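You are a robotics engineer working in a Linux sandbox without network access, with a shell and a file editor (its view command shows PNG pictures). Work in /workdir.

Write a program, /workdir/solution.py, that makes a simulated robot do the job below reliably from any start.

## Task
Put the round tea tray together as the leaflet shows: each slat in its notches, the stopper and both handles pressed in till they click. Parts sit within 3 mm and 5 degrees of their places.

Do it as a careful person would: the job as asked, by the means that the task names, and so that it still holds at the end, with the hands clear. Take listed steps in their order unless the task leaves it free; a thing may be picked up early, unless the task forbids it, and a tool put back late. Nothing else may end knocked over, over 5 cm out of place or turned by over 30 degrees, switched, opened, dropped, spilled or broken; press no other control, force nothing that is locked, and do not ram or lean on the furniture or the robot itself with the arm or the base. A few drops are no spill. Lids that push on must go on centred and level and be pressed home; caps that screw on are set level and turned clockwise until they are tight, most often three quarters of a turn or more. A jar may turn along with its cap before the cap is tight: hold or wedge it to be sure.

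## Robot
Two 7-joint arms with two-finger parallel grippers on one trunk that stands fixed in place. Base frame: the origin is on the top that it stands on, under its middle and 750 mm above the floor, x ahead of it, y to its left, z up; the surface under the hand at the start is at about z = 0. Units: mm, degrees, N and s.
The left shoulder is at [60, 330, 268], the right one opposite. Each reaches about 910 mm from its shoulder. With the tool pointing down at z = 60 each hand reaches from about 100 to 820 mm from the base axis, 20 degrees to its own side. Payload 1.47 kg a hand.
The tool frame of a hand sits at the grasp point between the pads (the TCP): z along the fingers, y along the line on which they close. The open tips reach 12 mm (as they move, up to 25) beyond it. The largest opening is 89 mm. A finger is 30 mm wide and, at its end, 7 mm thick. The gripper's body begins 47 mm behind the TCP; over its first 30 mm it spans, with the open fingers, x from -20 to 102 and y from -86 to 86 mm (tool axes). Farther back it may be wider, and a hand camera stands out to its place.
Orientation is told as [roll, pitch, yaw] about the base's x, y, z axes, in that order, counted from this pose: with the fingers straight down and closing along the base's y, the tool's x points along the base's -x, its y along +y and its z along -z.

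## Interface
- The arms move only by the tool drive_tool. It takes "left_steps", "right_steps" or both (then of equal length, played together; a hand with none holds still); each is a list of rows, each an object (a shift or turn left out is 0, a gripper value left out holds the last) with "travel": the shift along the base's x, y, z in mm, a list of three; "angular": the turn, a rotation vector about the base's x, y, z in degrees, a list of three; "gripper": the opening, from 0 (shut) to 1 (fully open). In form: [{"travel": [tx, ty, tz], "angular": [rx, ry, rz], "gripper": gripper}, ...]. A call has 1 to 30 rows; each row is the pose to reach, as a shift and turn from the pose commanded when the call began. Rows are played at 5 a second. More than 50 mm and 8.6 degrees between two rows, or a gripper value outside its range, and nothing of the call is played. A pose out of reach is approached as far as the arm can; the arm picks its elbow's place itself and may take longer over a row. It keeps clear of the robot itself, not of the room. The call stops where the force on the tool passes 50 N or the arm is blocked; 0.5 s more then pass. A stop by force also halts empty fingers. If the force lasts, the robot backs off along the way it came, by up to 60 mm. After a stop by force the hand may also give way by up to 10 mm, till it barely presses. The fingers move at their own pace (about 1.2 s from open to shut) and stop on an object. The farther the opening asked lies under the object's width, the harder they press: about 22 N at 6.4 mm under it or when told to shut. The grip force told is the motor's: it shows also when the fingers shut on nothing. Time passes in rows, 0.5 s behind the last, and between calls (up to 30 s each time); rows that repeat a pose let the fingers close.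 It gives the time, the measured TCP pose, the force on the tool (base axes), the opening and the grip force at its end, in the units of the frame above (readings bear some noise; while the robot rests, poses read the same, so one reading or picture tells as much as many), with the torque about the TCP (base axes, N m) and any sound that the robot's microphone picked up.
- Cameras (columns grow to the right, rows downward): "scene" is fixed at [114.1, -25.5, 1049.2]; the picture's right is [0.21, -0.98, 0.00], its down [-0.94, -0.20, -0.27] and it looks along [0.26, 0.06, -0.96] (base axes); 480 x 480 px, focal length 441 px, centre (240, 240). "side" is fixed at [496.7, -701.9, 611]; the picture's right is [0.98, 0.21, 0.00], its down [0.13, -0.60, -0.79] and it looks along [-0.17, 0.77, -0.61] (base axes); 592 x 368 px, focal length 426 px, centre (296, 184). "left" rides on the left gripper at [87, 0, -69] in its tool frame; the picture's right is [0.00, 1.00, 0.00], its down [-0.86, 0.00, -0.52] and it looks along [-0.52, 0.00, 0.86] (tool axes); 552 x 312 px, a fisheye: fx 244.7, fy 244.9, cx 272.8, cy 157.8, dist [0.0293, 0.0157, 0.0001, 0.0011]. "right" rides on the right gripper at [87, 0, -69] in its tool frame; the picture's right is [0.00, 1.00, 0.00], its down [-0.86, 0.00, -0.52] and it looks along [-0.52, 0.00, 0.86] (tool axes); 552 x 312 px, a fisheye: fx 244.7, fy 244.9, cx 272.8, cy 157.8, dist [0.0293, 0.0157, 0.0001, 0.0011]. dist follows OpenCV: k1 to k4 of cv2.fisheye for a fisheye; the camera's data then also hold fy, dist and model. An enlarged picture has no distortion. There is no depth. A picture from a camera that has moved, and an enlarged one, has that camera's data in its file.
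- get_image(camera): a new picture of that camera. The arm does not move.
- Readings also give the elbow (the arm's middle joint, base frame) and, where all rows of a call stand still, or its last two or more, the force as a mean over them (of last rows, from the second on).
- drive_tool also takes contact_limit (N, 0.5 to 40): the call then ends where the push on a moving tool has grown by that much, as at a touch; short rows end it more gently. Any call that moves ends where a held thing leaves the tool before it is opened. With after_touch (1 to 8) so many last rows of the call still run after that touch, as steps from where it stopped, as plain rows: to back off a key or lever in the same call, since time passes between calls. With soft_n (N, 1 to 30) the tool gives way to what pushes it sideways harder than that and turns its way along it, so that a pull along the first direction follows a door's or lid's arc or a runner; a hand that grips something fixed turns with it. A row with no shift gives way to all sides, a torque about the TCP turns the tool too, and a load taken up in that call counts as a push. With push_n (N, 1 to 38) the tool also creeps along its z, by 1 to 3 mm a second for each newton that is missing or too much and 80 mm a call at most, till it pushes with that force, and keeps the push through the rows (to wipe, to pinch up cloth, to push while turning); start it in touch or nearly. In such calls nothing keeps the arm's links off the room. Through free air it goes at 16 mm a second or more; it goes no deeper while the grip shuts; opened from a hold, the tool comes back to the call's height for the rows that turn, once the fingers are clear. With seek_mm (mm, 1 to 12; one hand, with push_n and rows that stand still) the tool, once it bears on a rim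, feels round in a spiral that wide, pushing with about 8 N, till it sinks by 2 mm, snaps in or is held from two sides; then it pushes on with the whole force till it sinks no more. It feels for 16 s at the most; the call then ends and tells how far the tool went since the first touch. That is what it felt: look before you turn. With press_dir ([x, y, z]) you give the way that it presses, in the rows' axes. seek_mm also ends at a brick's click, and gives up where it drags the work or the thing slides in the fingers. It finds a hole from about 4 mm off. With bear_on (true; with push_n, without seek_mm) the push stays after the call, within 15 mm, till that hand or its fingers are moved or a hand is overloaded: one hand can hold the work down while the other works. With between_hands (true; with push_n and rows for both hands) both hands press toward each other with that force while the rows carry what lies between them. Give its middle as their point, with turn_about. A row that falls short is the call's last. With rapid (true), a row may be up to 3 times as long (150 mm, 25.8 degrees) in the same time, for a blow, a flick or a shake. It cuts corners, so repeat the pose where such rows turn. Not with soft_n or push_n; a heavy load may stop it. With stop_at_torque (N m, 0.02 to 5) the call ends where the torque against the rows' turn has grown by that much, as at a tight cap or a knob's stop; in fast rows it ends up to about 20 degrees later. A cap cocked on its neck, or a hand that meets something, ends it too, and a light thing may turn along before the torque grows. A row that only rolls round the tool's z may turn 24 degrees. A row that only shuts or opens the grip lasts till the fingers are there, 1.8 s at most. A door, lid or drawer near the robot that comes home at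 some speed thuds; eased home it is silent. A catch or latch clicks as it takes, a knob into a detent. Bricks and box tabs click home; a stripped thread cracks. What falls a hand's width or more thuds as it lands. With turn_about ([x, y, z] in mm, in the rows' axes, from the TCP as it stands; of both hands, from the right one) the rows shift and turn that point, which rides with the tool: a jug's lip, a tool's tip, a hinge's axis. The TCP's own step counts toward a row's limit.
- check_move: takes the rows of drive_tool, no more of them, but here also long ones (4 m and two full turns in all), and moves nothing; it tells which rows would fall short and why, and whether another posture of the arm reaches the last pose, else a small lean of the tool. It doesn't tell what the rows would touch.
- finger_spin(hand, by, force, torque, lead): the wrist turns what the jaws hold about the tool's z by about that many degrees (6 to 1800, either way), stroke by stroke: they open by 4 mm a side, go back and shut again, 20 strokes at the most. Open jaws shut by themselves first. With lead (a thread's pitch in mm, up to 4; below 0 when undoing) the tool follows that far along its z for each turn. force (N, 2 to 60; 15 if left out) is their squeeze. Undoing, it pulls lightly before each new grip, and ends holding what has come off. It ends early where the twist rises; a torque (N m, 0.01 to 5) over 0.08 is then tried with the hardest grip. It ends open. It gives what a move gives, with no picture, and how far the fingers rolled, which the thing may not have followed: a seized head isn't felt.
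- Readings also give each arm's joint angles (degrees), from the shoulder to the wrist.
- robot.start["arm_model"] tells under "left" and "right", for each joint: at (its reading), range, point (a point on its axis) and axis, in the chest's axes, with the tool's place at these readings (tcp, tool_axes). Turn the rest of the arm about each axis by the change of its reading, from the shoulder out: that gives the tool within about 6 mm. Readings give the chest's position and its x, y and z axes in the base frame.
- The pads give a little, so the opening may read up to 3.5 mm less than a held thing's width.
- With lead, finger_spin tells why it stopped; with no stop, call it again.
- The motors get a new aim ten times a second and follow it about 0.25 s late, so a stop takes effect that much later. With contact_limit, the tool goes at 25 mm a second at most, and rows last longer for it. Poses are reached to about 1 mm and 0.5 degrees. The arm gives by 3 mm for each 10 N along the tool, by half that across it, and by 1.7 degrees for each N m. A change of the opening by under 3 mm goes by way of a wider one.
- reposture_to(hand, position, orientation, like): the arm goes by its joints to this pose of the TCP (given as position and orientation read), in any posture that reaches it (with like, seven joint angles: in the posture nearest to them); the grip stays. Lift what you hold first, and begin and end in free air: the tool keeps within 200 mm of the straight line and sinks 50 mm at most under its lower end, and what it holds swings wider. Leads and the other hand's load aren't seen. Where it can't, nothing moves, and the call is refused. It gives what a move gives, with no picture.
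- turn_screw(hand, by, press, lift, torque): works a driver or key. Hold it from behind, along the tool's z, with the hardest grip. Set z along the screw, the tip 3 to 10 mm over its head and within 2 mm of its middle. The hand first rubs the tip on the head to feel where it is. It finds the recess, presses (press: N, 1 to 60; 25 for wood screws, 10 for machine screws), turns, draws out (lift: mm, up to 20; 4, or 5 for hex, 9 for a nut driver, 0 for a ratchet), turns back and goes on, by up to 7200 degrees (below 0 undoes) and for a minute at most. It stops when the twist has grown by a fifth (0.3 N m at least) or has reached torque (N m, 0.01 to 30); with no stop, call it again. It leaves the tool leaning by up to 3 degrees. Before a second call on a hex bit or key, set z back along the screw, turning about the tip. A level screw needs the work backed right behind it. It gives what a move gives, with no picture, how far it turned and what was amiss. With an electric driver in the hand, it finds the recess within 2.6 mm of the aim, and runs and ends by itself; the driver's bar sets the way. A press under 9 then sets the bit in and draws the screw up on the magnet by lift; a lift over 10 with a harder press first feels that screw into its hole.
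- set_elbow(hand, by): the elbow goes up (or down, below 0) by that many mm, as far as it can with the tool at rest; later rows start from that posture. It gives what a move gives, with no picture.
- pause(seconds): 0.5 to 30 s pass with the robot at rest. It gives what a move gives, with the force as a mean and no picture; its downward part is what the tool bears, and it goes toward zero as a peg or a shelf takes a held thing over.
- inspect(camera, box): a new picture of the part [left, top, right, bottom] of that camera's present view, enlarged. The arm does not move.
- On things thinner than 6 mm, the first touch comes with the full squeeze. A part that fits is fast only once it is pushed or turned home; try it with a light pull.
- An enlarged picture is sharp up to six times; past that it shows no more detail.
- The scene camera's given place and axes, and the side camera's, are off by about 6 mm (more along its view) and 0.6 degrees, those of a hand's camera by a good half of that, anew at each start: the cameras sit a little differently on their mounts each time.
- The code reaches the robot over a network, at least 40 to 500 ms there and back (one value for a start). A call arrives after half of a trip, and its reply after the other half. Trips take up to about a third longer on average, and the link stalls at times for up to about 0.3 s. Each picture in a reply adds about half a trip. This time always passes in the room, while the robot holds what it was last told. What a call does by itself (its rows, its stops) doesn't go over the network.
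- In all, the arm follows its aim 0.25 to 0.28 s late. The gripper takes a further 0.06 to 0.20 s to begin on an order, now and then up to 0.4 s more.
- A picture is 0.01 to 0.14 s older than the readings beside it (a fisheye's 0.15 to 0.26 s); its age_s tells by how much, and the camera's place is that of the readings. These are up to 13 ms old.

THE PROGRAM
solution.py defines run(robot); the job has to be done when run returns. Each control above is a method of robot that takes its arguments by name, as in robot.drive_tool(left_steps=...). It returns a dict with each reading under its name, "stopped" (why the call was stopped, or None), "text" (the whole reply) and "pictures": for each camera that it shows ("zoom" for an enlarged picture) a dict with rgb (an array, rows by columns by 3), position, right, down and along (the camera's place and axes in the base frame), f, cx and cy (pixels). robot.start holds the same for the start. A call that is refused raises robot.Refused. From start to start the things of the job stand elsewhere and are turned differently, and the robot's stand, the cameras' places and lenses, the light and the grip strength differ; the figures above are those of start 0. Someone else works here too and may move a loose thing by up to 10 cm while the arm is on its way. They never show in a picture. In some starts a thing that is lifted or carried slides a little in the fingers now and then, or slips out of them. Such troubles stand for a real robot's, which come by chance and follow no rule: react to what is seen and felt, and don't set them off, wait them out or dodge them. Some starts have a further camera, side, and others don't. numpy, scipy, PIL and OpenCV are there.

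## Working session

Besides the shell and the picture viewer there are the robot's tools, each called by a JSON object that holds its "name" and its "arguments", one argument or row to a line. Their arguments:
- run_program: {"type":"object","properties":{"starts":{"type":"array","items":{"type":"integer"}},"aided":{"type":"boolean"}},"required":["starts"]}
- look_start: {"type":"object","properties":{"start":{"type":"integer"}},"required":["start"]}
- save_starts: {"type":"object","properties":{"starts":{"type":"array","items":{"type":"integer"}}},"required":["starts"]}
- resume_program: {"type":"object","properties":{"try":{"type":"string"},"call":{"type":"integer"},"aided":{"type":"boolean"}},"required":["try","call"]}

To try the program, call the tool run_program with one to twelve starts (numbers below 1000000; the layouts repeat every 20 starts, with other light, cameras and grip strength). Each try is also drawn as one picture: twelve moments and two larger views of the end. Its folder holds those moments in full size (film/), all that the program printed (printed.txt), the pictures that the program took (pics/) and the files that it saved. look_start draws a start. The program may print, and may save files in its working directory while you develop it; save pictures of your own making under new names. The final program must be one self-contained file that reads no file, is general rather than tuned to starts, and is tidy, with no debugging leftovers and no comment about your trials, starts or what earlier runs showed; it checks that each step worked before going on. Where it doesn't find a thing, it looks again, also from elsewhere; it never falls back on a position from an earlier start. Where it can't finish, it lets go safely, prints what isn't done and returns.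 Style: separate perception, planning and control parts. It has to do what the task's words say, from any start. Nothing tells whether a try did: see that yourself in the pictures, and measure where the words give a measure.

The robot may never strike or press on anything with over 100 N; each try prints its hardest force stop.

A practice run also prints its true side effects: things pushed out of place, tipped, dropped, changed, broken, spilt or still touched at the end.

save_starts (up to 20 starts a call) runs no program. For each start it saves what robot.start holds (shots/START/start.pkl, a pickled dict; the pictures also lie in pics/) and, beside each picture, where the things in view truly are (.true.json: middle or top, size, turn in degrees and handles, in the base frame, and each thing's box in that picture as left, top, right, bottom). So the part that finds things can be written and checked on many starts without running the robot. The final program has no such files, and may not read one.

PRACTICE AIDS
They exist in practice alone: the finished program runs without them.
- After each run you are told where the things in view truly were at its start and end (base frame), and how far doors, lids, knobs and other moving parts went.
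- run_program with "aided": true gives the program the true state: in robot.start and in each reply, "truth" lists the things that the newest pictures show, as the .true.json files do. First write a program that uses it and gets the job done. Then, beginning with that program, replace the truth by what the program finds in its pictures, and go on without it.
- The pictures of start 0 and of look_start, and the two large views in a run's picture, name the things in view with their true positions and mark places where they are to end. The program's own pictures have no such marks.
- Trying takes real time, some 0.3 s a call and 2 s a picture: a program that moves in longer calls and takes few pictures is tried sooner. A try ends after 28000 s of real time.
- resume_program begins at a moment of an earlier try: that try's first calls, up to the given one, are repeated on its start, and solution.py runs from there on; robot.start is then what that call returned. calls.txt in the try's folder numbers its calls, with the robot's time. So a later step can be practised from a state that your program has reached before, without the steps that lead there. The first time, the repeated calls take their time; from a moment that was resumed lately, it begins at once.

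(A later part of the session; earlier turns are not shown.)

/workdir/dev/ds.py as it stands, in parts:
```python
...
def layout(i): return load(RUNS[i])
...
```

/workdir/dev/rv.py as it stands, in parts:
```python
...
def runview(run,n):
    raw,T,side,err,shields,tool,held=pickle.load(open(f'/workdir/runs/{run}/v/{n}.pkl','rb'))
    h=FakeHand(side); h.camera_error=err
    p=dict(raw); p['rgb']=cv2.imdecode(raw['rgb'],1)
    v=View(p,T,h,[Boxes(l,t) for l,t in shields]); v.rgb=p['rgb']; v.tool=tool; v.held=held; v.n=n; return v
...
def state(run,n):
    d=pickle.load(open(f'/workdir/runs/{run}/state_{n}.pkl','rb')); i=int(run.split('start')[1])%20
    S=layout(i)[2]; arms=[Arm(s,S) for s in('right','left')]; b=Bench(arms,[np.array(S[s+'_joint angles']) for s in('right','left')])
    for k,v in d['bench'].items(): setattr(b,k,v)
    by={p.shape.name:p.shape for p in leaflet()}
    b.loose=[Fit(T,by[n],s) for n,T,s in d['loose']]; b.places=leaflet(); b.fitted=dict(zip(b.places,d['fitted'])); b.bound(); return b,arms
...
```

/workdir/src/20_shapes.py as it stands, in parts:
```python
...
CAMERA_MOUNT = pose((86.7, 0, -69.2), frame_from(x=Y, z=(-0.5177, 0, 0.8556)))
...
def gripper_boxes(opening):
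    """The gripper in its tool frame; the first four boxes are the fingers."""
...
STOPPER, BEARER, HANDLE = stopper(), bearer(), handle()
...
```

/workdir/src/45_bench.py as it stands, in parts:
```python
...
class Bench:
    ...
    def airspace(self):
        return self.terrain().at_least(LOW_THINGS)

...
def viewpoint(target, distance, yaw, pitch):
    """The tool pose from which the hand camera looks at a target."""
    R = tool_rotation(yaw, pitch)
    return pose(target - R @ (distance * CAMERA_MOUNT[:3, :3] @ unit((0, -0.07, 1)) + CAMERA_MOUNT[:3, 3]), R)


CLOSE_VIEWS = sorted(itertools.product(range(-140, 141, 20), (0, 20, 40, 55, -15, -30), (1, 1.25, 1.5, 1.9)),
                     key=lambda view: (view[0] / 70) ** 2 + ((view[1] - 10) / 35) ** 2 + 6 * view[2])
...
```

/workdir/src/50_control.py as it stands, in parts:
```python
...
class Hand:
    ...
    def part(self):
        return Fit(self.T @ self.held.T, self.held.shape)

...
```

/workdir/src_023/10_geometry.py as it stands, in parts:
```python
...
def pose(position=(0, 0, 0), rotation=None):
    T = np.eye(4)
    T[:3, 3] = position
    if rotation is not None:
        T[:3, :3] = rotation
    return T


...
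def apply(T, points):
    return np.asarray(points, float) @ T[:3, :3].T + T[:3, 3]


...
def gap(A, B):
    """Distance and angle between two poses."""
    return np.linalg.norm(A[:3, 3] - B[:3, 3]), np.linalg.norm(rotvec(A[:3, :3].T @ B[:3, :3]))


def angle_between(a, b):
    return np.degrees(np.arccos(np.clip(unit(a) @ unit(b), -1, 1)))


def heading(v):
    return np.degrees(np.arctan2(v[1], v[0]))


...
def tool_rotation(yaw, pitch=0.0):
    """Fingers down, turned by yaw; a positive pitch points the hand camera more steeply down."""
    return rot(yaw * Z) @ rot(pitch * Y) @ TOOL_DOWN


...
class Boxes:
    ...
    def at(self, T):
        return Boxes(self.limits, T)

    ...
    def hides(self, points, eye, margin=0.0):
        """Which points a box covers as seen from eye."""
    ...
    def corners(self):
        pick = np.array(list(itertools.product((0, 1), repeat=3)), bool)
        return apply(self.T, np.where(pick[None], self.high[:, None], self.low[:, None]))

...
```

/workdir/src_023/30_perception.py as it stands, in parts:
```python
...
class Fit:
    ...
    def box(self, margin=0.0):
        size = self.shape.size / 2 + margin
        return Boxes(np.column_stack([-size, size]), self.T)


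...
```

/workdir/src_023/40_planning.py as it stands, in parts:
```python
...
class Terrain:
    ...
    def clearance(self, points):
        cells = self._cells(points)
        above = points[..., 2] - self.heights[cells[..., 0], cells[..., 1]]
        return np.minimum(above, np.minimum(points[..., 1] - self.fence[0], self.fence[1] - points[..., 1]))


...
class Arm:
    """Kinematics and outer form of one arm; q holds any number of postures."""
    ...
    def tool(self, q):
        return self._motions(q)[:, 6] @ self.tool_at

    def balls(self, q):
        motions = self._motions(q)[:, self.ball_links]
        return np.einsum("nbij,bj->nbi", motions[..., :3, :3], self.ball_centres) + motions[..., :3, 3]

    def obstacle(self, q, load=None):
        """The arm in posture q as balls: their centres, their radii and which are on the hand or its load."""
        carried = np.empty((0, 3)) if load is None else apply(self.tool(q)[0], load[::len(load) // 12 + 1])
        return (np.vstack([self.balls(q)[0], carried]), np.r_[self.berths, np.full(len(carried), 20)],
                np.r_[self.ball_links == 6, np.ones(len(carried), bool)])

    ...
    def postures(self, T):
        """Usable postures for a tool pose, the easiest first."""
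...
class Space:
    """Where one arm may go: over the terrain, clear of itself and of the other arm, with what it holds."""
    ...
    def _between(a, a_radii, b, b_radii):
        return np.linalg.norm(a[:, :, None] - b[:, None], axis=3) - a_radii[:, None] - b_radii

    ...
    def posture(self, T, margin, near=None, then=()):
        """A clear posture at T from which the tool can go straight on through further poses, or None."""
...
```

```bash
cd /workdir/dev; grep -h "REFUSED" ../runs/02[136]*/log.txt | sed -E 's/.*refused: //; s/ (left|right) \[.*//' | sort | uniq -c; cat > t_ref.py <<'EOF'
from rv import *
import glob
np.set_printoptions(precision=0,suppress=True,linewidth=200)
S=layout(8)[2]; A={s:Arm(s,S) for s in('left','right')}
def nums(s): return np.array([float(x) for x in re.findall(r'-?\d+\.?\d*',s)])
def rooms(a,o,q,qo):
    B=a.balls(q); Bo=o.balls(qo)[0]
    d=np.linalg.norm(B[:,:,None]-Bo,axis=3)-a.radii[:,None]-o.radii
    outer,inner=a.ball_links>=5,a.ball_links<=1
    s=Space._between(B[:,outer],a.radii[outer],B[:,inner],a.radii[inner])
    return d.min((1,2)),s.min((1,2))
seen=set()
for fn in sorted(glob.glob('../runs/02[136]*/log.txt')):
    for l in open(fn):
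        if 'REFUSED reposture' not in l: continue
        side=re.search(r' (left|right) \[',l).group(1); g=re.findall(r'\[([^\]]*)\]',l); pos,like,ql,qr=map(nums,g[:4])
        q0,qo=(ql,qr) if side=='left' else (qr,ql); a=A[side]; o=A['left' if side=='right' else 'right']
        key=(side,tuple(np.rint(like/8)))
        if key in seen: continue
        seen.add(key)
        Q=np.linspace(q0,like,21); d,s=rooms(a,o,Q,qo); P=a.tool(Q)[:,:3,3]
        print(fn.split('/')[2][-3:],side[0],pos,like,'from',q0,'other %.0f/%.0f self %.0f/%.0f'%(d[-1],d.min(),s[-1],s.min()),'sink %.0f'%(P[[0,-1],2].min()-P[:,2].min()),l.split('refused: ')[1][:16])
EOF
python t_ref.py | head -70
```

```text
    132 it found no way there; nothing moved
301 l [256.  62. 160.] [ 26. -52.  50. 175.  88.  22. -57.] from [ 40.  -0.  14. 140.  -0.  40.  -6.] other 293/207 self 22/22 sink 0 it found no way 
301 r [256. -62. 160.] [ 26. -52.  50. 175.  88.  22. -57.] from [ 49.  -3.   5. 129.   0.  54.  -0.] other 293/176 self 22/22 sink 0 it found no way 
304 r [ 280. -305.   89.] [-32. -55.  50. 173.  48.  59. -29.] from [-10. -47.  24. 175.  22.  52.  46.] other 371/371 self 31/31 sink 0 it found no way 
304 r [ 280. -305.   89.] [-32. -55.  50. 173.  48.  59. -59.] from [-10. -47.  24. 175.  22.  52.  46.] other 371/371 self 31/31 sink 0 it found no way 
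304 r [ 280. -305.   89.] [-32. -55.  50. 173.  48.  59.   1.] from [-10. -47.  24. 175.  22.  52.  46.] other 371/371 self 31/31 sink 0 it found no way 
304 l [278. 242.  91.] [-16. -55.  50. 174.  51.  54. -13.] from [ 29. -46.  -0. 166.  -0.  59. -55.] other 390/368 self 27/27 sink 0 it found no way 
304 l [353.   8. 211.] [ 30.  21.  25.  94. -12.  97.  -5.] from [ 24. -20.  -0. 109.  -5.  69.  -5.] other -9/-23 self 299/298 sink 0 it found no way 
309 r [241. -43. 301.] [ 40. -74.  40. 177.  28.  18.  33.] from [-30. -19.  47. 154.  15.  41. 143.] other 269/269 self 24/24 sink 0 it found no way 
312 r [135. -58. 170.] [ 47. -30.  14. 154.  26.  65.  20.] from [ 41. -46.  32. 173.   5.  73. 144.] other 230/230 self 159/14 sink 0 it found no way 
312 l [268. 280.  89.] [-25. -56.  50. 173.  46.  61. -19.] from [ 18. -51.  -1. 168.  -0.  63. -55.] other 377/377 self 31/31 sink 0 it found no way 
312 l [282. 336.  90.] [-39. -53.  50. 173.  44.  57. -32.] from [  2. -52.  -1. 170.  -1.  63. -55.] other 358/358 self 31/31 sink 0 it found no way 
312 l [267. 309.  90.] [-33. -60.  50. 175.  48.  64. -29.] from [ 10. -52.  -1. 170.  -1.  62. -56.] other 360/360 self 22/22 sink 0 it found no way 
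312 l [282. 309.  90.] [-35. -54.  50. 172.  47.  59. -28.] from [ 10. -52.  -1. 170.  -1.  62. -56.] other 367/367 self 36/36 sink 0 it found no way 
312 l [267. 309.  90.] [-33. -60.  50. 175.  48.  64. 151.] from [ 10. -52.  -1. 170.  -1.  62. -56.] other 360/360 self 22/22 sink 0 it found no way 
312 r [ 174. -304.  112.] [-32. -82.  50. 175.  40.  97. -41.] from [ -0. -45.   0. 136.   0.  89.  -0.] other 321/321 self 5/5 sink 0 it found no way 
312 r [ 174. -312.  112.] [-42. -84.  50. 175.  42. 101. -32.] from [ -0. -45.   0. 136.   0.  89.  -0.] other 295/295 self 0/0 sink 0 it found no way 
312 r [ 171. -296.  112.] [-21. -83.  50. 176.  38.  96. -51.] from [ -0. -45.   0. 136.   0.  89.  -0.] other 352/352 self 3/3 sink 0 it found no way 
313 l [168. 181.  91.] [  4. -60.  50. 172.  48.  75.   9.] from [  -1.  -91.   49.  167.   50.  100. -105.] other 351/271 self 34/28 sink 0 it found no way 
313 r [182. -51.  96.] [ 66. -19.   0. 160.  -0.  38. -24.] from [ 73. -36. -52. 177. -49. -13.  90.] other 187/187 self 129/41 sink 0 it found no way 
314 l [311. -71. 202.] [58. 28.  0. 83. -0. 99. -0.] from [25.  2. 20. 99. 27. 75. -9.] other -10/-30 self 297/297 sink 0 it found no way 
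314 l [267. 252.  89.] [-20. -55.  50. 173.  48.  60. -14.] from [ 24. -48.   0. 169.   0.  59. -57.] other 386/386 self 31/31 sink 0 it found no way 
314 r [290.  -0. 170.] [  45.  -21.    0.  159.   88.   33. -120.] from [-22. -50.  32. 174.  38.  73. 166.] other 273/273 self 134/13 sink 0 it found no way 
314 r [ 346. -205.  102.] [-12. -38.  50. 171.  61.  27. -41.] from [-12. -54.  41. 167.  48.  47. -33.] other 391/391 self 41/41 sink 0 it found no way 
314 r [ 346. -207.   96.] [-11. -35.  50. 171.  62.  25. -41.] from [-13. -54.  41. 167.  48.  47. -33.] other 390/390 self 41/41 sink 0 it found no way 
314 r [216. -20. 160.] [ 33. -45.  50. 171.  92.  18. -62.] from [ 36. -60.  34. 170.  56.  33. -38.] other 236/232 self 41/41 sink 0 it found no way 
317 l [ 329. -131.  202.] [ 38.  51.  50.  58. -35. 114.   3.] from [ 29.  -4.  12.  90. -17.  78.  -0.] other -4/-27 self 286/286 sink 0 it found no way 
408 r [ 221. -244.  106.] [-12. -78.  50. 177.  50.  80. -38.] from [-17. -35.  -1. 120.  -0.  95. -18.] other 382/382 self 12/12 sink 0 it found no way 
408 r [ 221. -244.  106.] [-12. -78.  50. 177.  50.  80. -18.] from [-17. -35.  -1. 120.  -0.  95. -18.] other 382/382 self 12/12 sink 0 it found no way 
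408 r [ 221. -245.  106.] [-13. -78.  50. 177.  50.  80. -58.] from [-17. -35.  -1. 120.  -0.  95. -18.] other 381/381 self 12/12 sink 0 it found no way 
408 r [ 221. -244.  106.] [-12. -78.  50. 177.  50.  80.   2.] from [-17. -35.  -1. 120.  -0.  95. -18.] other 382/382 self 12/12 sink 0 it found no way 
408 r [ 221. -245.  106.] [-13. -78.  50. 177.  50.  80. -78.] from [-17. -35.  -1. 120.  -0.  95. -18.] other 381/374 self 12/12 sink 0 it found no way 
408 r [ 221. -243.  106.] [-12. -78.  50. 177.  49.  80.  23.] from [ 27. -29.   1. 164.   0.  60.  -0.] other 382/382 self 12/12 sink 0 it found no way 
412 r [253.  49. 103.] [  50.    7.    0.  133.   39.   52. -127.] from [ 43. -46.  30. 173.   4.  72. 144.] other 180/159 self 252/15 sink 0 it found no way 
412 r [ 321. -215.  103.] [ -8. -49.  50. 176.  64.  35. -40.] from [  13.  -30.  -25.  164.   -3.   75. -144.] other 392/392 self 18/18 sink 0 it found no way 
414 l [273. 377.  92.] [-43. -53.  50. 173.  35.  55. -60.] from [-16. -53.  -0. 172.  -0.  61. -56.] other 347/347 self 31/31 sink 0 it found no way 
414 l [273. 377.  92.] [-43. -52.  50. 173.  35.  55. 120.] from [-16. -53.  -0. 172.  -0.  61. -56.] other 350/350 self 31/31 sink 0 it found no way 
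416 r [263. -73. 208.] [ 26. -60.  25. 176.  74.  38.  15.] from [  0. -45.  -0. 136.   0.  89.   0.] other 72/72 self 46/46 sink 0 it found no way 
418 r [ 370. -329.   92.] [-34. -34.  50. 171.  63.  23. -42.] from [-34. -53.  38. 168.  45.  46. -32.] other 424/382 self 41/41 sink 0 it found no way 
418 l [243.  27. 160.] [  4. -52.  50. 168.  91.  54. -96.] from [ 53.   3.  10. 136.  -1.  41.   4.] other 249/175 self 55/55 sink 0 it found no way 
418 r [ 244. -208.   89.] [ -6. -54.  50. 173.  46.  59.  -0.] from [ 29. -48.   0. 167.   1.  61.  56.] other 381/381 self 31/31 sink 0 it found no way 
418 r [ 258. -244.   89.] [-16. -56.  50. 173.  47.  60. -10.] from [ 20. -54.   1. 170.   1.  64.  55.] other 387/387 self 31/31 sink 0 it found no way 
418 r [ 263. -326.  100.] [-40. -65.  50. 174.  48.  70. -51.] from [-19. -62.  24. 176.  23.  66.  42.] other 327/327 self 27/27 sink 0 it found no way 
418 r [ 263. -326.  100.] [-40. -65.  50. 174.  48.  70. 129.] from [-19. -62.  24. 176.  23.  66.  42.] other 327/327 self 27/27 sink 0 it found no way 
503 r [ 167. -246.   97.] [-15. -73.  50. 175.  46.  91. -13.] from [ 42. -50.   1. 177.   1.  69.  -1.] other 377/377 self 11/11 sink 0 it found no way 
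503 r [119. -60. 170.] [ 35. -41.  26. 159.  40.  68.  21.] from [ 40. -41.  38. 170.   4.  75. 144.] other 236/236 self 124/16 sink 0 it found no way 
503 l [238.  76. 160.] [ -3. -74.  50. 176.  91.  74. -91.] from [ 56.  -8.   3. 144.   4.  44. -36.] other 285/187 self 18/18 sink 0 it found no way 
503 r [264. -86. 108.] [   6.  -43.   50.  172.   87.   39. -102.] from [ 52. -12.   2. 144.   1.  48.  59.] other 291/245 self 36/36 sink 0 it found no way 
503 r [264. -86. 108.] [  6. -43.  50. 172.  87.  39.  78.] from [ 52. -12.   2. 144.   1.  48.  59.] other 333/245 self 36/36 sink 0 it found no way 
504 l [278. 241.  90.] [-15. -54.  50. 174.  49.  54. -11.] from [  2. -50.  26. 165.  22.  63. -74.] other 390/371 self 27/27 sink 0 it found no way 
504 l [268. 390.  90.] [-59. -58.  50. 174.  51.  63. -25.] from [-10. -54.  -1. 172.  -1.  62. -56.] other 298/298 self 27/27 sink 0 it found no way 
505 l [267. 337.  90.] [-39. -60.  50. 175.  47.  63. -34.] from [  3. -52.  -1. 170.  -1.  63. -55.] other 341/341 self 22/22 sink 0 it found no way 
505 l [267. 337.  90.] [-39. -60.  50. 175.  47.  63. 146.] from [  3. -52.  -1. 170.  -1.  63. -55.] other 341/341 self 22/22 sink 0 it found no way 
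505 r [217. -19. 160.] [ 33. -44.  50. 171.  91.  18. -63.] from [ 36. -59.  34. 169.  56.  33. -38.] other 233/230 self 41/41 sink 0 it found no way 
507 l [285.  63. 148.] [  1. -49.  50. 170.  95.  46.  87.] from [ 56.  24.  24. 112. -37.  44.  55.] other 323/24 self 45/45 sink 0 it found no way 
512 l [268. 283.  89.] [-28. -58.  50. 174.  49.  63. -23.] from [ -7. -54.  24. 167.  21.  66. -74.] other 370/370 self 27/27 sink 0 it found no way 
514 l [267. 336.  90.] [-38. -59.  50. 175.  46.  62. -33.] from [  3. -53.  -1. 170.  -1.  63. -55.] other 346/346 self 22/22 sink 0 it found no way 
514 l [267. 336.  90.] [-38. -59.  50. 175.  46.  62. 147.] from [  3. -53.  -1. 170.  -1.  63. -55.] other 346/346 self 22/22 sink 0 it found no way 
514 l [272. 380.  92.] [-46. -52.  50. 172.  37.  56. -64.] from [-16. -52.   0. 171.   0.  62. -57.] other 343/343 self 36/36 sink 0 it found no way 
514 l [272. 380.  92.] [-46. -52.  50. 172.  37.  56. 116.] from [-16. -56.  -0. 157.  -0.  79. -56.] other 343/343 self 36/36 sink 0 it found no way 
517 r [256. -51.  95.] [ 55. -11.   0. 153.  -0.  38. -35.] from [ 70. -32. -50. 176. -57. -16.  98.] other 229/229 self 164/46 sink 0 it found no way 
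517 r [ 234. -292.  124.] [-35. -87.  50. 174.  50.  91. -43.] from [  0. -45.  -0. 136.  -0.  89.   0.] other 305/305 self 16/16 sink 0 it found no way 
517 r [ 234. -292.  124.] [-35. -87.  50. 174.  50.  91. -23.] from [  0. -45.  -0. 136.  -0.  89.   0.] other 305/305 self 16/16 sink 0 it found no way 
519 r [ 242. -251.  100.] [-18. -65.  50. 174.  47.  71.  33.] from [  6. -62.  24. 176.  24.  65.  42.] other 376/376 self 27/27 sink 0 it found no way 
```

```bash
cd /workdir/dev; cat > t_flip.py <<'EOF'
from rv import *
np.set_printoptions(precision=0,suppress=True,linewidth=200)
def rooms(a,o,q,qo):
    B=a.balls(q); Bo=o.balls(qo)[0]
    d=np.linalg.norm(B[:,:,None]-Bo,axis=3)-a.radii[:,None]-o.radii
    outer,inner=a.ball_links>=5,a.ball_links<=1
    s=Space._between(B[:,outer],a.radii[outer],B[:,inner],a.radii[inner])
    return d.min((1,2)),s.min((1,2))
for run,st,vr,vl in (('026_start508',374,400,402),('026_start504',None,396,None),('026_start504',None,396,400),('023_start411',None,378,380),('023_start416',None,361,363)):
    import glob
    st=max(n for n in (int(f.split('_')[-1][:-4]) for f in glob.glob(f'../runs/{run}/state_*')) if n<vr)
    b,arms=state(run,st); R,L=arms
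    v=runview(run,vr); qr=R.postures(v.tool)[0]; part=Fit(v.tool@v.held[1],HANDLE); pts=part.box(14).corners()[0]; target=pts.mean(0)
    views=[v]+([runview(run,vl)] if vl else [])
    ql=L.postures(views[1].tool if vl else pose(L.shoulder+(250,0,70),tool_rotation(180)))[0]
    space=Space(L,b.airspace(),0,None,R.obstacle(qr,apply(v.held[1],HANDLE.outline))); shields=[gripper_boxes(8).at(v.tool)]; k=0
    print(run,'left from',ql,'right',qr)
    for yaw,pitch,farther in CLOSE_VIEWS:
        T=viewpoint(target,210*farther,heading(target-L.shoulder)+180+yaw,pitch); eye=(T@CAMERA_MOUNT)[:3,3]
        if any(angle_between(eye-target,w.T[:3,3]-target)<35 for w in views) or b.fixed.clearance(np.linspace(target,eye,20)[5:]).min()<0 or any(s.hides(pts,eye).mean()>.3 for s in shields): continue
        q=space.posture(T,10,near=ql)
        if q is not None:
            route=space.route(ql,q); d,s=rooms(L,R,np.linspace(ql,q,21),qr)
            print('  ',(yaw,pitch,farther),T[:3,3],q,'other %.0f/%.0f self %.0f/%.0f'%(d[-1],d.min(),s[-1],s.min()),route and len(route)); k+=1
            if k>2: break
EOF
python t_flip.py
```

```text
026_start508 left from [  6. -16.   0. 139.  27.  75.  51.] right [ 59.  16.   0. 116.   7.  51.  53.]
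   (-140, -30, 1.5) [146. 114. 239.] [  25.  -95.   50.  160.   35.   83. -144.] other 93/-60 self 64/64 2
026_start504 left from [ -0. -45.   0. 136.  -0.  89.  -0.] right [ 54.  21.   0. 108.  14.  60.  46.]
   (-140, -30, 1) [235. 110. 184.] [  26.  -68.   50.  170.   28.   50. -139.] other 25/-16 self 46/46 2
   (120, -30, 1.25) [327. 215. 212.] [  2. -33.   0. 152.  31.  70.  65.] other 30/30 self 162/162 1
   (-140, -15, 1.25) [228. 110. 237.] [  32.  -54.   25.  157.   10.   64. -137.] other 38/1 self 106/106 2
026_start504 left from [  1. -33.   0. 152.  32.  70.  65.] right [ 54.  21.   0. 108.  14.  60.  46.]
   (-140, -30, 1) [235. 110. 184.] [  26.  -68.   50.  170.   28.   50. -139.] other 25/-55 self 46/46 2
   (-140, -15, 1.25) [228. 110. 237.] [  32.  -54.   25.  157.   10.   64. -137.] other 38/-51 self 106/106 2
   (-140, -30, 1.5) [147. 114. 241.] [  23.  -97.   50.  160.   36.   84. -145.] other 121/-23 self 63/63 2
023_start411 left from [  2. -33.   0. 153.  32.  70.  65.] right [ 55.  20.   0. 110.  14.  60.  47.]
   (-140, -15, 1.25) [228. 110. 236.] [  32.  -54.   25.  157.   10.   64. -137.] other 29/-58 self 107/107 None
   (-140, -30, 1.5) [147. 114. 240.] [  24.  -96.   50.  160.   35.   84. -144.] other 112/-29 self 64/64 2
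023_start416 left from [  6. -17.   0. 138.  27.  75.  52.] right [ 60.  15.   0. 119.   0.  46.  60.]
   (-140, -30, 1.5) [148. 114. 240.] [  25.  -95.   50.  160.   35.   83. -144.] other 82/-64 self 64/64 2
```

```bash
cd /workdir/dev; python - <<'EOF'
s=open('t_flip.py').read()
s=s.replace("; k+=1\n","""; k+=1
            for a_,b_ in zip([ql]+(route or []),route or []):
                Q=np.linspace(a_,b_,21); d,s=rooms(L,R,Q,qr); P=L.tool(Q)[:,:3,3]
                print('       hop',b_,P[-1],'other %.0f/%.0f self %.0f/%.0f'%(d[-1],d.min(),s[-1],s.min()),'stray %.0f sink %.0f'%(np.linalg.norm(P-np.linspace(P[0],P[-1],21),axis=1).max(),P[[0,-1],2].min()-P[:,2].min()))
""")
open('t_flip.py','w').write(s)
EOF
python t_flip.py
```

```text
026_start508 left from [  6. -16.   0. 139.  27.  75.  51.] right [ 59.  16.   0. 116.   7.  51.  53.]
   (-140, -30, 1.5) [146. 114. 239.] [  25.  -95.   50.  160.   35.   83. -144.] other 93/-60 self 64/64 2
       hop [   4. -102.   -6.  175.   30.   72.   -7.] [252. 209. 309.] other 62/22 self 47/47 stray 36 sink 0
       hop [  25.  -95.   50.  160.   35.   83. -144.] [146. 114. 239.] other 93/50 self 64/47 stray 19 sink 0
026_start504 left from [ -0. -45.   0. 136.  -0.  89.  -0.] right [ 54.  21.   0. 108.  14.  60.  46.]
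   (-140, -30, 1) [235. 110. 184.] [  26.  -68.   50.  170.   28.   50. -139.] other 25/-16 self 46/46 2
       hop [ -6. -93.   2. 115.  28.  99. -88.] [ 55. 201. 596.] other 213/143 self 256/165 stray 63 sink 0
       hop [  26.  -68.   50.  170.   28.   50. -139.] [235. 110. 184.] other 25/25 self 46/46 stray 93 sink 0
   (120, -30, 1.25) [327. 215. 212.] [  2. -33.   0. 152.  31.  70.  65.] other 30/30 self 162/162 1
       hop [  2. -33.   0. 152.  31.  70.  65.] [327. 215. 212.] other 30/30 self 162/162 stray 11 sink 0
   (-140, -15, 1.25) [228. 110. 237.] [  32.  -54.   25.  157.   10.   64. -137.] other 38/1 self 106/106 2
       hop [-14. -85.  17. 123. -23. 106. -55.] [111. 363. 539.] other 206/143 self 187/164 stray 38 sink 0
       hop [  32.  -54.   25.  157.   10.   64. -137.] [228. 110. 237.] other 38/32 self 106/106 stray 95 sink 0
026_start504 left from [  1. -33.   0. 152.  32.  70.  65.] right [ 54.  21.   0. 108.  14.  60.  46.]
   (-140, -30, 1) [235. 110. 184.] [  26.  -68.   50.  170.   28.   50. -139.] other 25/-55 self 46/46 2
       hop [ -5. -87.   2. 123.  44.  90. -55.] [112. 155. 609.] other 214/28 self 275/162 stray 98 sink 0
       hop [  26.  -68.   50.  170.   28.   50. -139.] [235. 110. 184.] other 25/25 self 46/46 stray 74 sink 0
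   (-140, -15, 1.25) [228. 110. 237.] [  32.  -54.   25.  157.   10.   64. -137.] other 38/-51 self 106/106 2
       hop [-13. -79.  17. 131.  -7.  96. -23.] [204. 323. 475.] other 207/30 self 160/158 stray 40 sink 0
       hop [  32.  -54.   25.  157.   10.   64. -137.] [228. 110. 237.] other 38/30 self 106/106 stray 58 sink 0
   (-140, -30, 1.5) [147. 114. 241.] [  23.  -97.   50.  160.   36.   84. -145.] other 121/-23 self 63/63 2
       hop [   1. -105.   -6.  177.   33.   71.   -1.] [260. 212. 315.] other 85/30 self 40/40 stray 18 sink 0
       hop [  23.  -97.   50.  160.   36.   84. -145.] [147. 114. 241.] other 121/79 self 63/40 stray 20 sink 0
023_start411 left from [  2. -33.   0. 153.  32.  70.  65.] right [ 55.  20.   0. 110.  14.  60.  47.]
   (-140, -15, 1.25) [228. 110. 236.] [  32.  -54.   25.  157.   10.   64. -137.] other 29/-58 self 107/107 None
   (-140, -30, 1.5) [147. 114. 240.] [  24.  -96.   50.  160.   35.   84. -144.] other 112/-29 self 64/64 2
       hop [   2. -105.   -6.  177.   32.   70.   -1.] [260. 212. 316.] other 79/28 self 40/40 stray 18 sink 0
       hop [  24.  -96.   50.  160.   35.   84. -144.] [147. 114. 240.] other 112/71 self 64/40 stray 20 sink 0
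023_start416 left from [  6. -17.   0. 138.  27.  75.  52.] right [ 60.  15.   0. 119.   0.  46.  60.]
   (-140, -30, 1.5) [148. 114. 240.] [  25.  -95.   50.  160.   35.   83. -144.] other 82/-64 self 64/64 2
       hop [   4. -102.   -6.  175.   30.   72.   -7.] [252. 210. 310.] other 54/25 self 48/48 stray 36 sink 0
       hop [  25.  -95.   50.  160.   35.   83. -144.] [148. 114. 240.] other 82/38 self 64/48 stray 19 sink 0
```

```bash
cd /workdir/dev; cat > q_tmp.py <<'EOF'
from rv import *
np.set_printoptions(precision=0,suppress=True,linewidth=200)
b,arms=state('026_start508',374); a=arms[1]
q0=np.array([6,-16,0,139,27,75,51.]); q=np.array([47.8, -36.6, -13.0, 152.3, 67.3, -4.3, -29.2])
for via in ([4,-102,-6,175,30,72,-7.],[25,-95,50,160,35,83,-144.]):
  V=a.tool(np.array(via))[0]; print(V[:3,3])
  for s in np.arange(0,2.6,0.2):
    Q=q0+s*(q-q0); T=a.tool(Q)[0]; print(round(s,1),Q,T[:3,3],np.array(gap(T,V)))
EOF
python q_tmp.py
```

```text
[253. 210. 312.]
0.0 [  6. -16.   0. 139.  27.  75.  51.] [356. 199. 205.] [150.  92.]
0.2 [ 14. -20.  -3. 142.  35.  59.  35.] [402. 156. 229.] [179.  69.]
0.4 [ 23. -24.  -5. 144.  43.  43.  19.] [437. 126. 266.] [208.  48.]
0.6 [ 31. -28.  -8. 147.  51.  27.   3.] [460. 113. 308.] [229.  32.]
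0.8 [ 39. -32. -10. 150.  59.  12. -13.] [472. 119. 344.] [240.  23.]
1.0 [ 48. -37. -13. 152.  67.  -4. -29.] [474. 142. 366.] [238.  23.]
1.2 [ 56. -41. -16. 155.  75. -20. -45.] [466. 175. 370.] [224.  27.]
1.4 [ 65. -45. -18. 158.  83. -36. -61.] [447. 214. 357.] [200.  33.]
1.6 [ 73. -49. -21. 160.  91. -52. -77.] [418. 255. 331.] [172.  39.]
1.8 [ 81. -53. -23. 163. 100. -68. -93.] [379. 295. 302.] [152.  47.]
2.0 [  90.  -57.  -26.  166.  108.  -84. -109.] [333. 334. 279.] [151.  60.]
2.2 [  98.  -61.  -29.  168.  116.  -99. -125.] [288. 372. 272.] [171.  77.]
2.4 [ 106.  -65.  -31.  171.  124. -115. -141.] [251. 407. 284.] [198.  99.]
[146. 112. 242.]
0.0 [  6. -16.   0. 139.  27.  75.  51.] [356. 199. 205.] [230. 121.]
0.2 [ 14. -20.  -3. 142.  35.  59.  35.] [402. 156. 229.] [259. 130.]
0.4 [ 23. -24.  -5. 144.  43.  43.  19.] [437. 126. 266.] [292. 140.]
0.6 [ 31. -28.  -8. 147.  51.  27.   3.] [460. 113. 308.] [321. 149.]
0.8 [ 39. -32. -10. 150.  59.  12. -13.] [472. 119. 344.] [342. 155.]
1.0 [ 48. -37. -13. 152.  67.  -4. -29.] [474. 142. 366.] [352. 160.]
1.2 [ 56. -41. -16. 155.  75. -20. -45.] [466. 175. 370.] [350. 165.]
1.4 [ 65. -45. -18. 158.  83. -36. -61.] [447. 214. 357.] [338. 171.]
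1.6 [ 73. -49. -21. 160.  91. -52. -77.] [418. 255. 331.] [320. 179.]
1.8 [ 81. -53. -23. 163. 100. -68. -93.] [379. 295. 302.] [302. 170.]
2.0 [  90.  -57.  -26.  166.  108.  -84. -109.] [333. 334. 279.] [293. 155.]
2.2 [  98.  -61.  -29.  168.  116.  -99. -125.] [288. 372. 272.] [298. 137.]
2.4 [ 106.  -65.  -31.  171.  124. -115. -141.] [251. 407. 284.] [316. 116.]
```

```bash
cd /workdir/dev; cat > q_tmp.py <<'EOF'
from rv import *
import glob
np.set_printoptions(precision=0,suppress=True,linewidth=200)
S=layout(8)[2]; A={s:Arm(s,S) for s in('left','right')}; a=A['left']
def nums(s): return np.array([float(x) for x in re.findall(r'-?\d+\.?\d*',s)])
bad=[];good=[]
for fn in sorted(glob.glob('../runs/0[12]*/log.txt')):
    for l in open(fn):
        if 'REFUSED reposture' not in l: continue
        g=re.findall(r'\[([^\]]*)\]',l)
        if len(g)<4: continue
        pos,like,ql,qr=map(nums,g[:4])
        if len(like)==7 and like[3]>160: bad.append(like)
        good+=[q for q in(ql,qr) if q[3]>160]
def uniq(Q): Q=np.array(Q); return Q[np.unique(np.rint(Q[:,1:6]/4),axis=0,return_index=True)[1]]
bad,good=uniq(bad),uniq(good)
def m(Q,o,i):
    B=a.balls(Q); o=np.isin(a.ball_links,o); i=np.isin(a.ball_links,i); return Space._between(B[:,o],a.radii[o],B[:,i],a.radii[i]).min((1,2))
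for name,Q in(('bad',bad),('good',good)):
    print(name,len(Q)); M=np.column_stack([m(Q,[4],[0]),m(Q,[4],[1]),m(Q,[5,6],[0,1])])
    for k in np.argsort(M[:,1]*(-1 if name=='bad' else 1))[:22]: print('  ',Q[k],M[k])
EOF
python q_tmp.py
```

```text
bad 36
   [-43. -53.  50. 173.  35.  55. -60.] [33. 19. 31.]
   [  4. -60.  50. 172.  48.  75.   9.] [27. 16. 34.]
   [-39. -53.  50. 173.  44.  57. -32.] [25. 16. 31.]
   [-39. -54.  50. 173.  44.  57. -31.] [25. 16. 31.]
   [-20. -55.  50. 173.  47.  59. -14.] [23. 14. 31.]
   [ 40. -74.  40. 177.  28.  18.  33.] [21. 12. 24.]
   [-23. -56.  50. 174.  45.  60. -16.] [19. 12. 27.]
   [-30. -59.  50. 174.  45.  62. -24.] [19. 12. 27.]
   [-25. -57.  50. 174.  46.  61. -19.] [19. 11. 27.]
   [-32. -82.  50. 175.  40.  97. -41.] [19. 10.  5.]
   [-42. -84.  50. 175.  42. 101. -32.] [17. 10. -0.]
   [-40. -65.  50. 174.  48.  70. -51.] [17.  9. 27.]
   [-12. -38.  50. 171.  61.  27. -41.] [22.  9. 41.]
   [-15. -54.  50. 174.  49.  54. -11.] [16.  9. 27.]
   [-28. -58.  50. 174.  49.  63. -23.] [16.  9. 27.]
   [-17. -73.  50. 175.  45.  92. -13.] [15.  9. 10.]
   [-11. -35.  50. 171.  62.  25. -41.] [21.  8. 41.]
   [-35. -88.  50. 174.  50.  92. -43.] [15.  8. 16.]
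   [-15. -73.  50. 175.  46.  91. -13.] [14.  8. 11.]
   [-16. -55.  50. 174.  51.  54. -13.] [14.  7. 27.]
   [-59. -58.  50. 174.  51.  63. -25.] [14.  7. 27.]
   [-34. -34.  50. 171.  63.  23. -42.] [20.  7. 41.]
good 29
   [  6. -62.  24. 176.  24.  65.  42.] [29. 29. 44.]
   [ 73. -36. -52. 177. -49. -13.  90.] [30. 29. 41.]
   [ 19. -54.  25. 176.  24.  57.  43.] [29. 29. 45.]
   [ 42. -50.   1. 177.   1.  69.  -1.] [31. 29. 39.]
   [ 40. -50.   1. 176.   1.  69.  -0.] [33. 29. 41.]
   [ 70. -32. -50. 176. -57. -16.  98.] [35. 30. 46.]
   [-19. -62.  24. 176.  23.  66.  42.] [33. 31. 48.]
   [-22. -50.  32. 174.  38.  73. 166.] [27. 31. 13.]
   [-10. -47.  24. 175.  22.  52.  46.] [36. 31. 51.]
   [  -1.  -91.   49.  167.   50.  100. -105.] [49. 33. 28.]
   [ 41. -46.  32. 173.   5.  73. 144.] [52. 33. 14.]
   [ 42. -45.  32. 173.   4.  72. 142.] [52. 33. 19.]
   [-10. -54.  -1. 172.  -1.  62. -56.] [56. 36. 67.]
   [ 36. -60.  34. 170.  56.  33. -38.] [33. 36. 66.]
   [ 40. -41.  38. 170.   4.  75. 144.] [64. 36. 16.]
   [ 12. -58.  -0. 171.  -0.  67. -54.] [61. 37. 71.]
   [  3. -53.  -1. 171.  -1.  62. -55.] [62. 38. 74.]
   [ 10. -52.  -1. 170.  -1.  62. -56.] [63. 38. 74.]
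   [ 22. -48.  -1. 169.  -0.  59. -57.] [70. 40. 82.]
   [  0. -52.  26. 168.  22.  63. -75.] [71. 41. 83.]
   [ 19. -51.  -0. 168.  -1.  63. -55.] [76. 41. 88.]
   [-34. -53.  38. 168.  45.  46. -32.] [51. 42. 70.]
```

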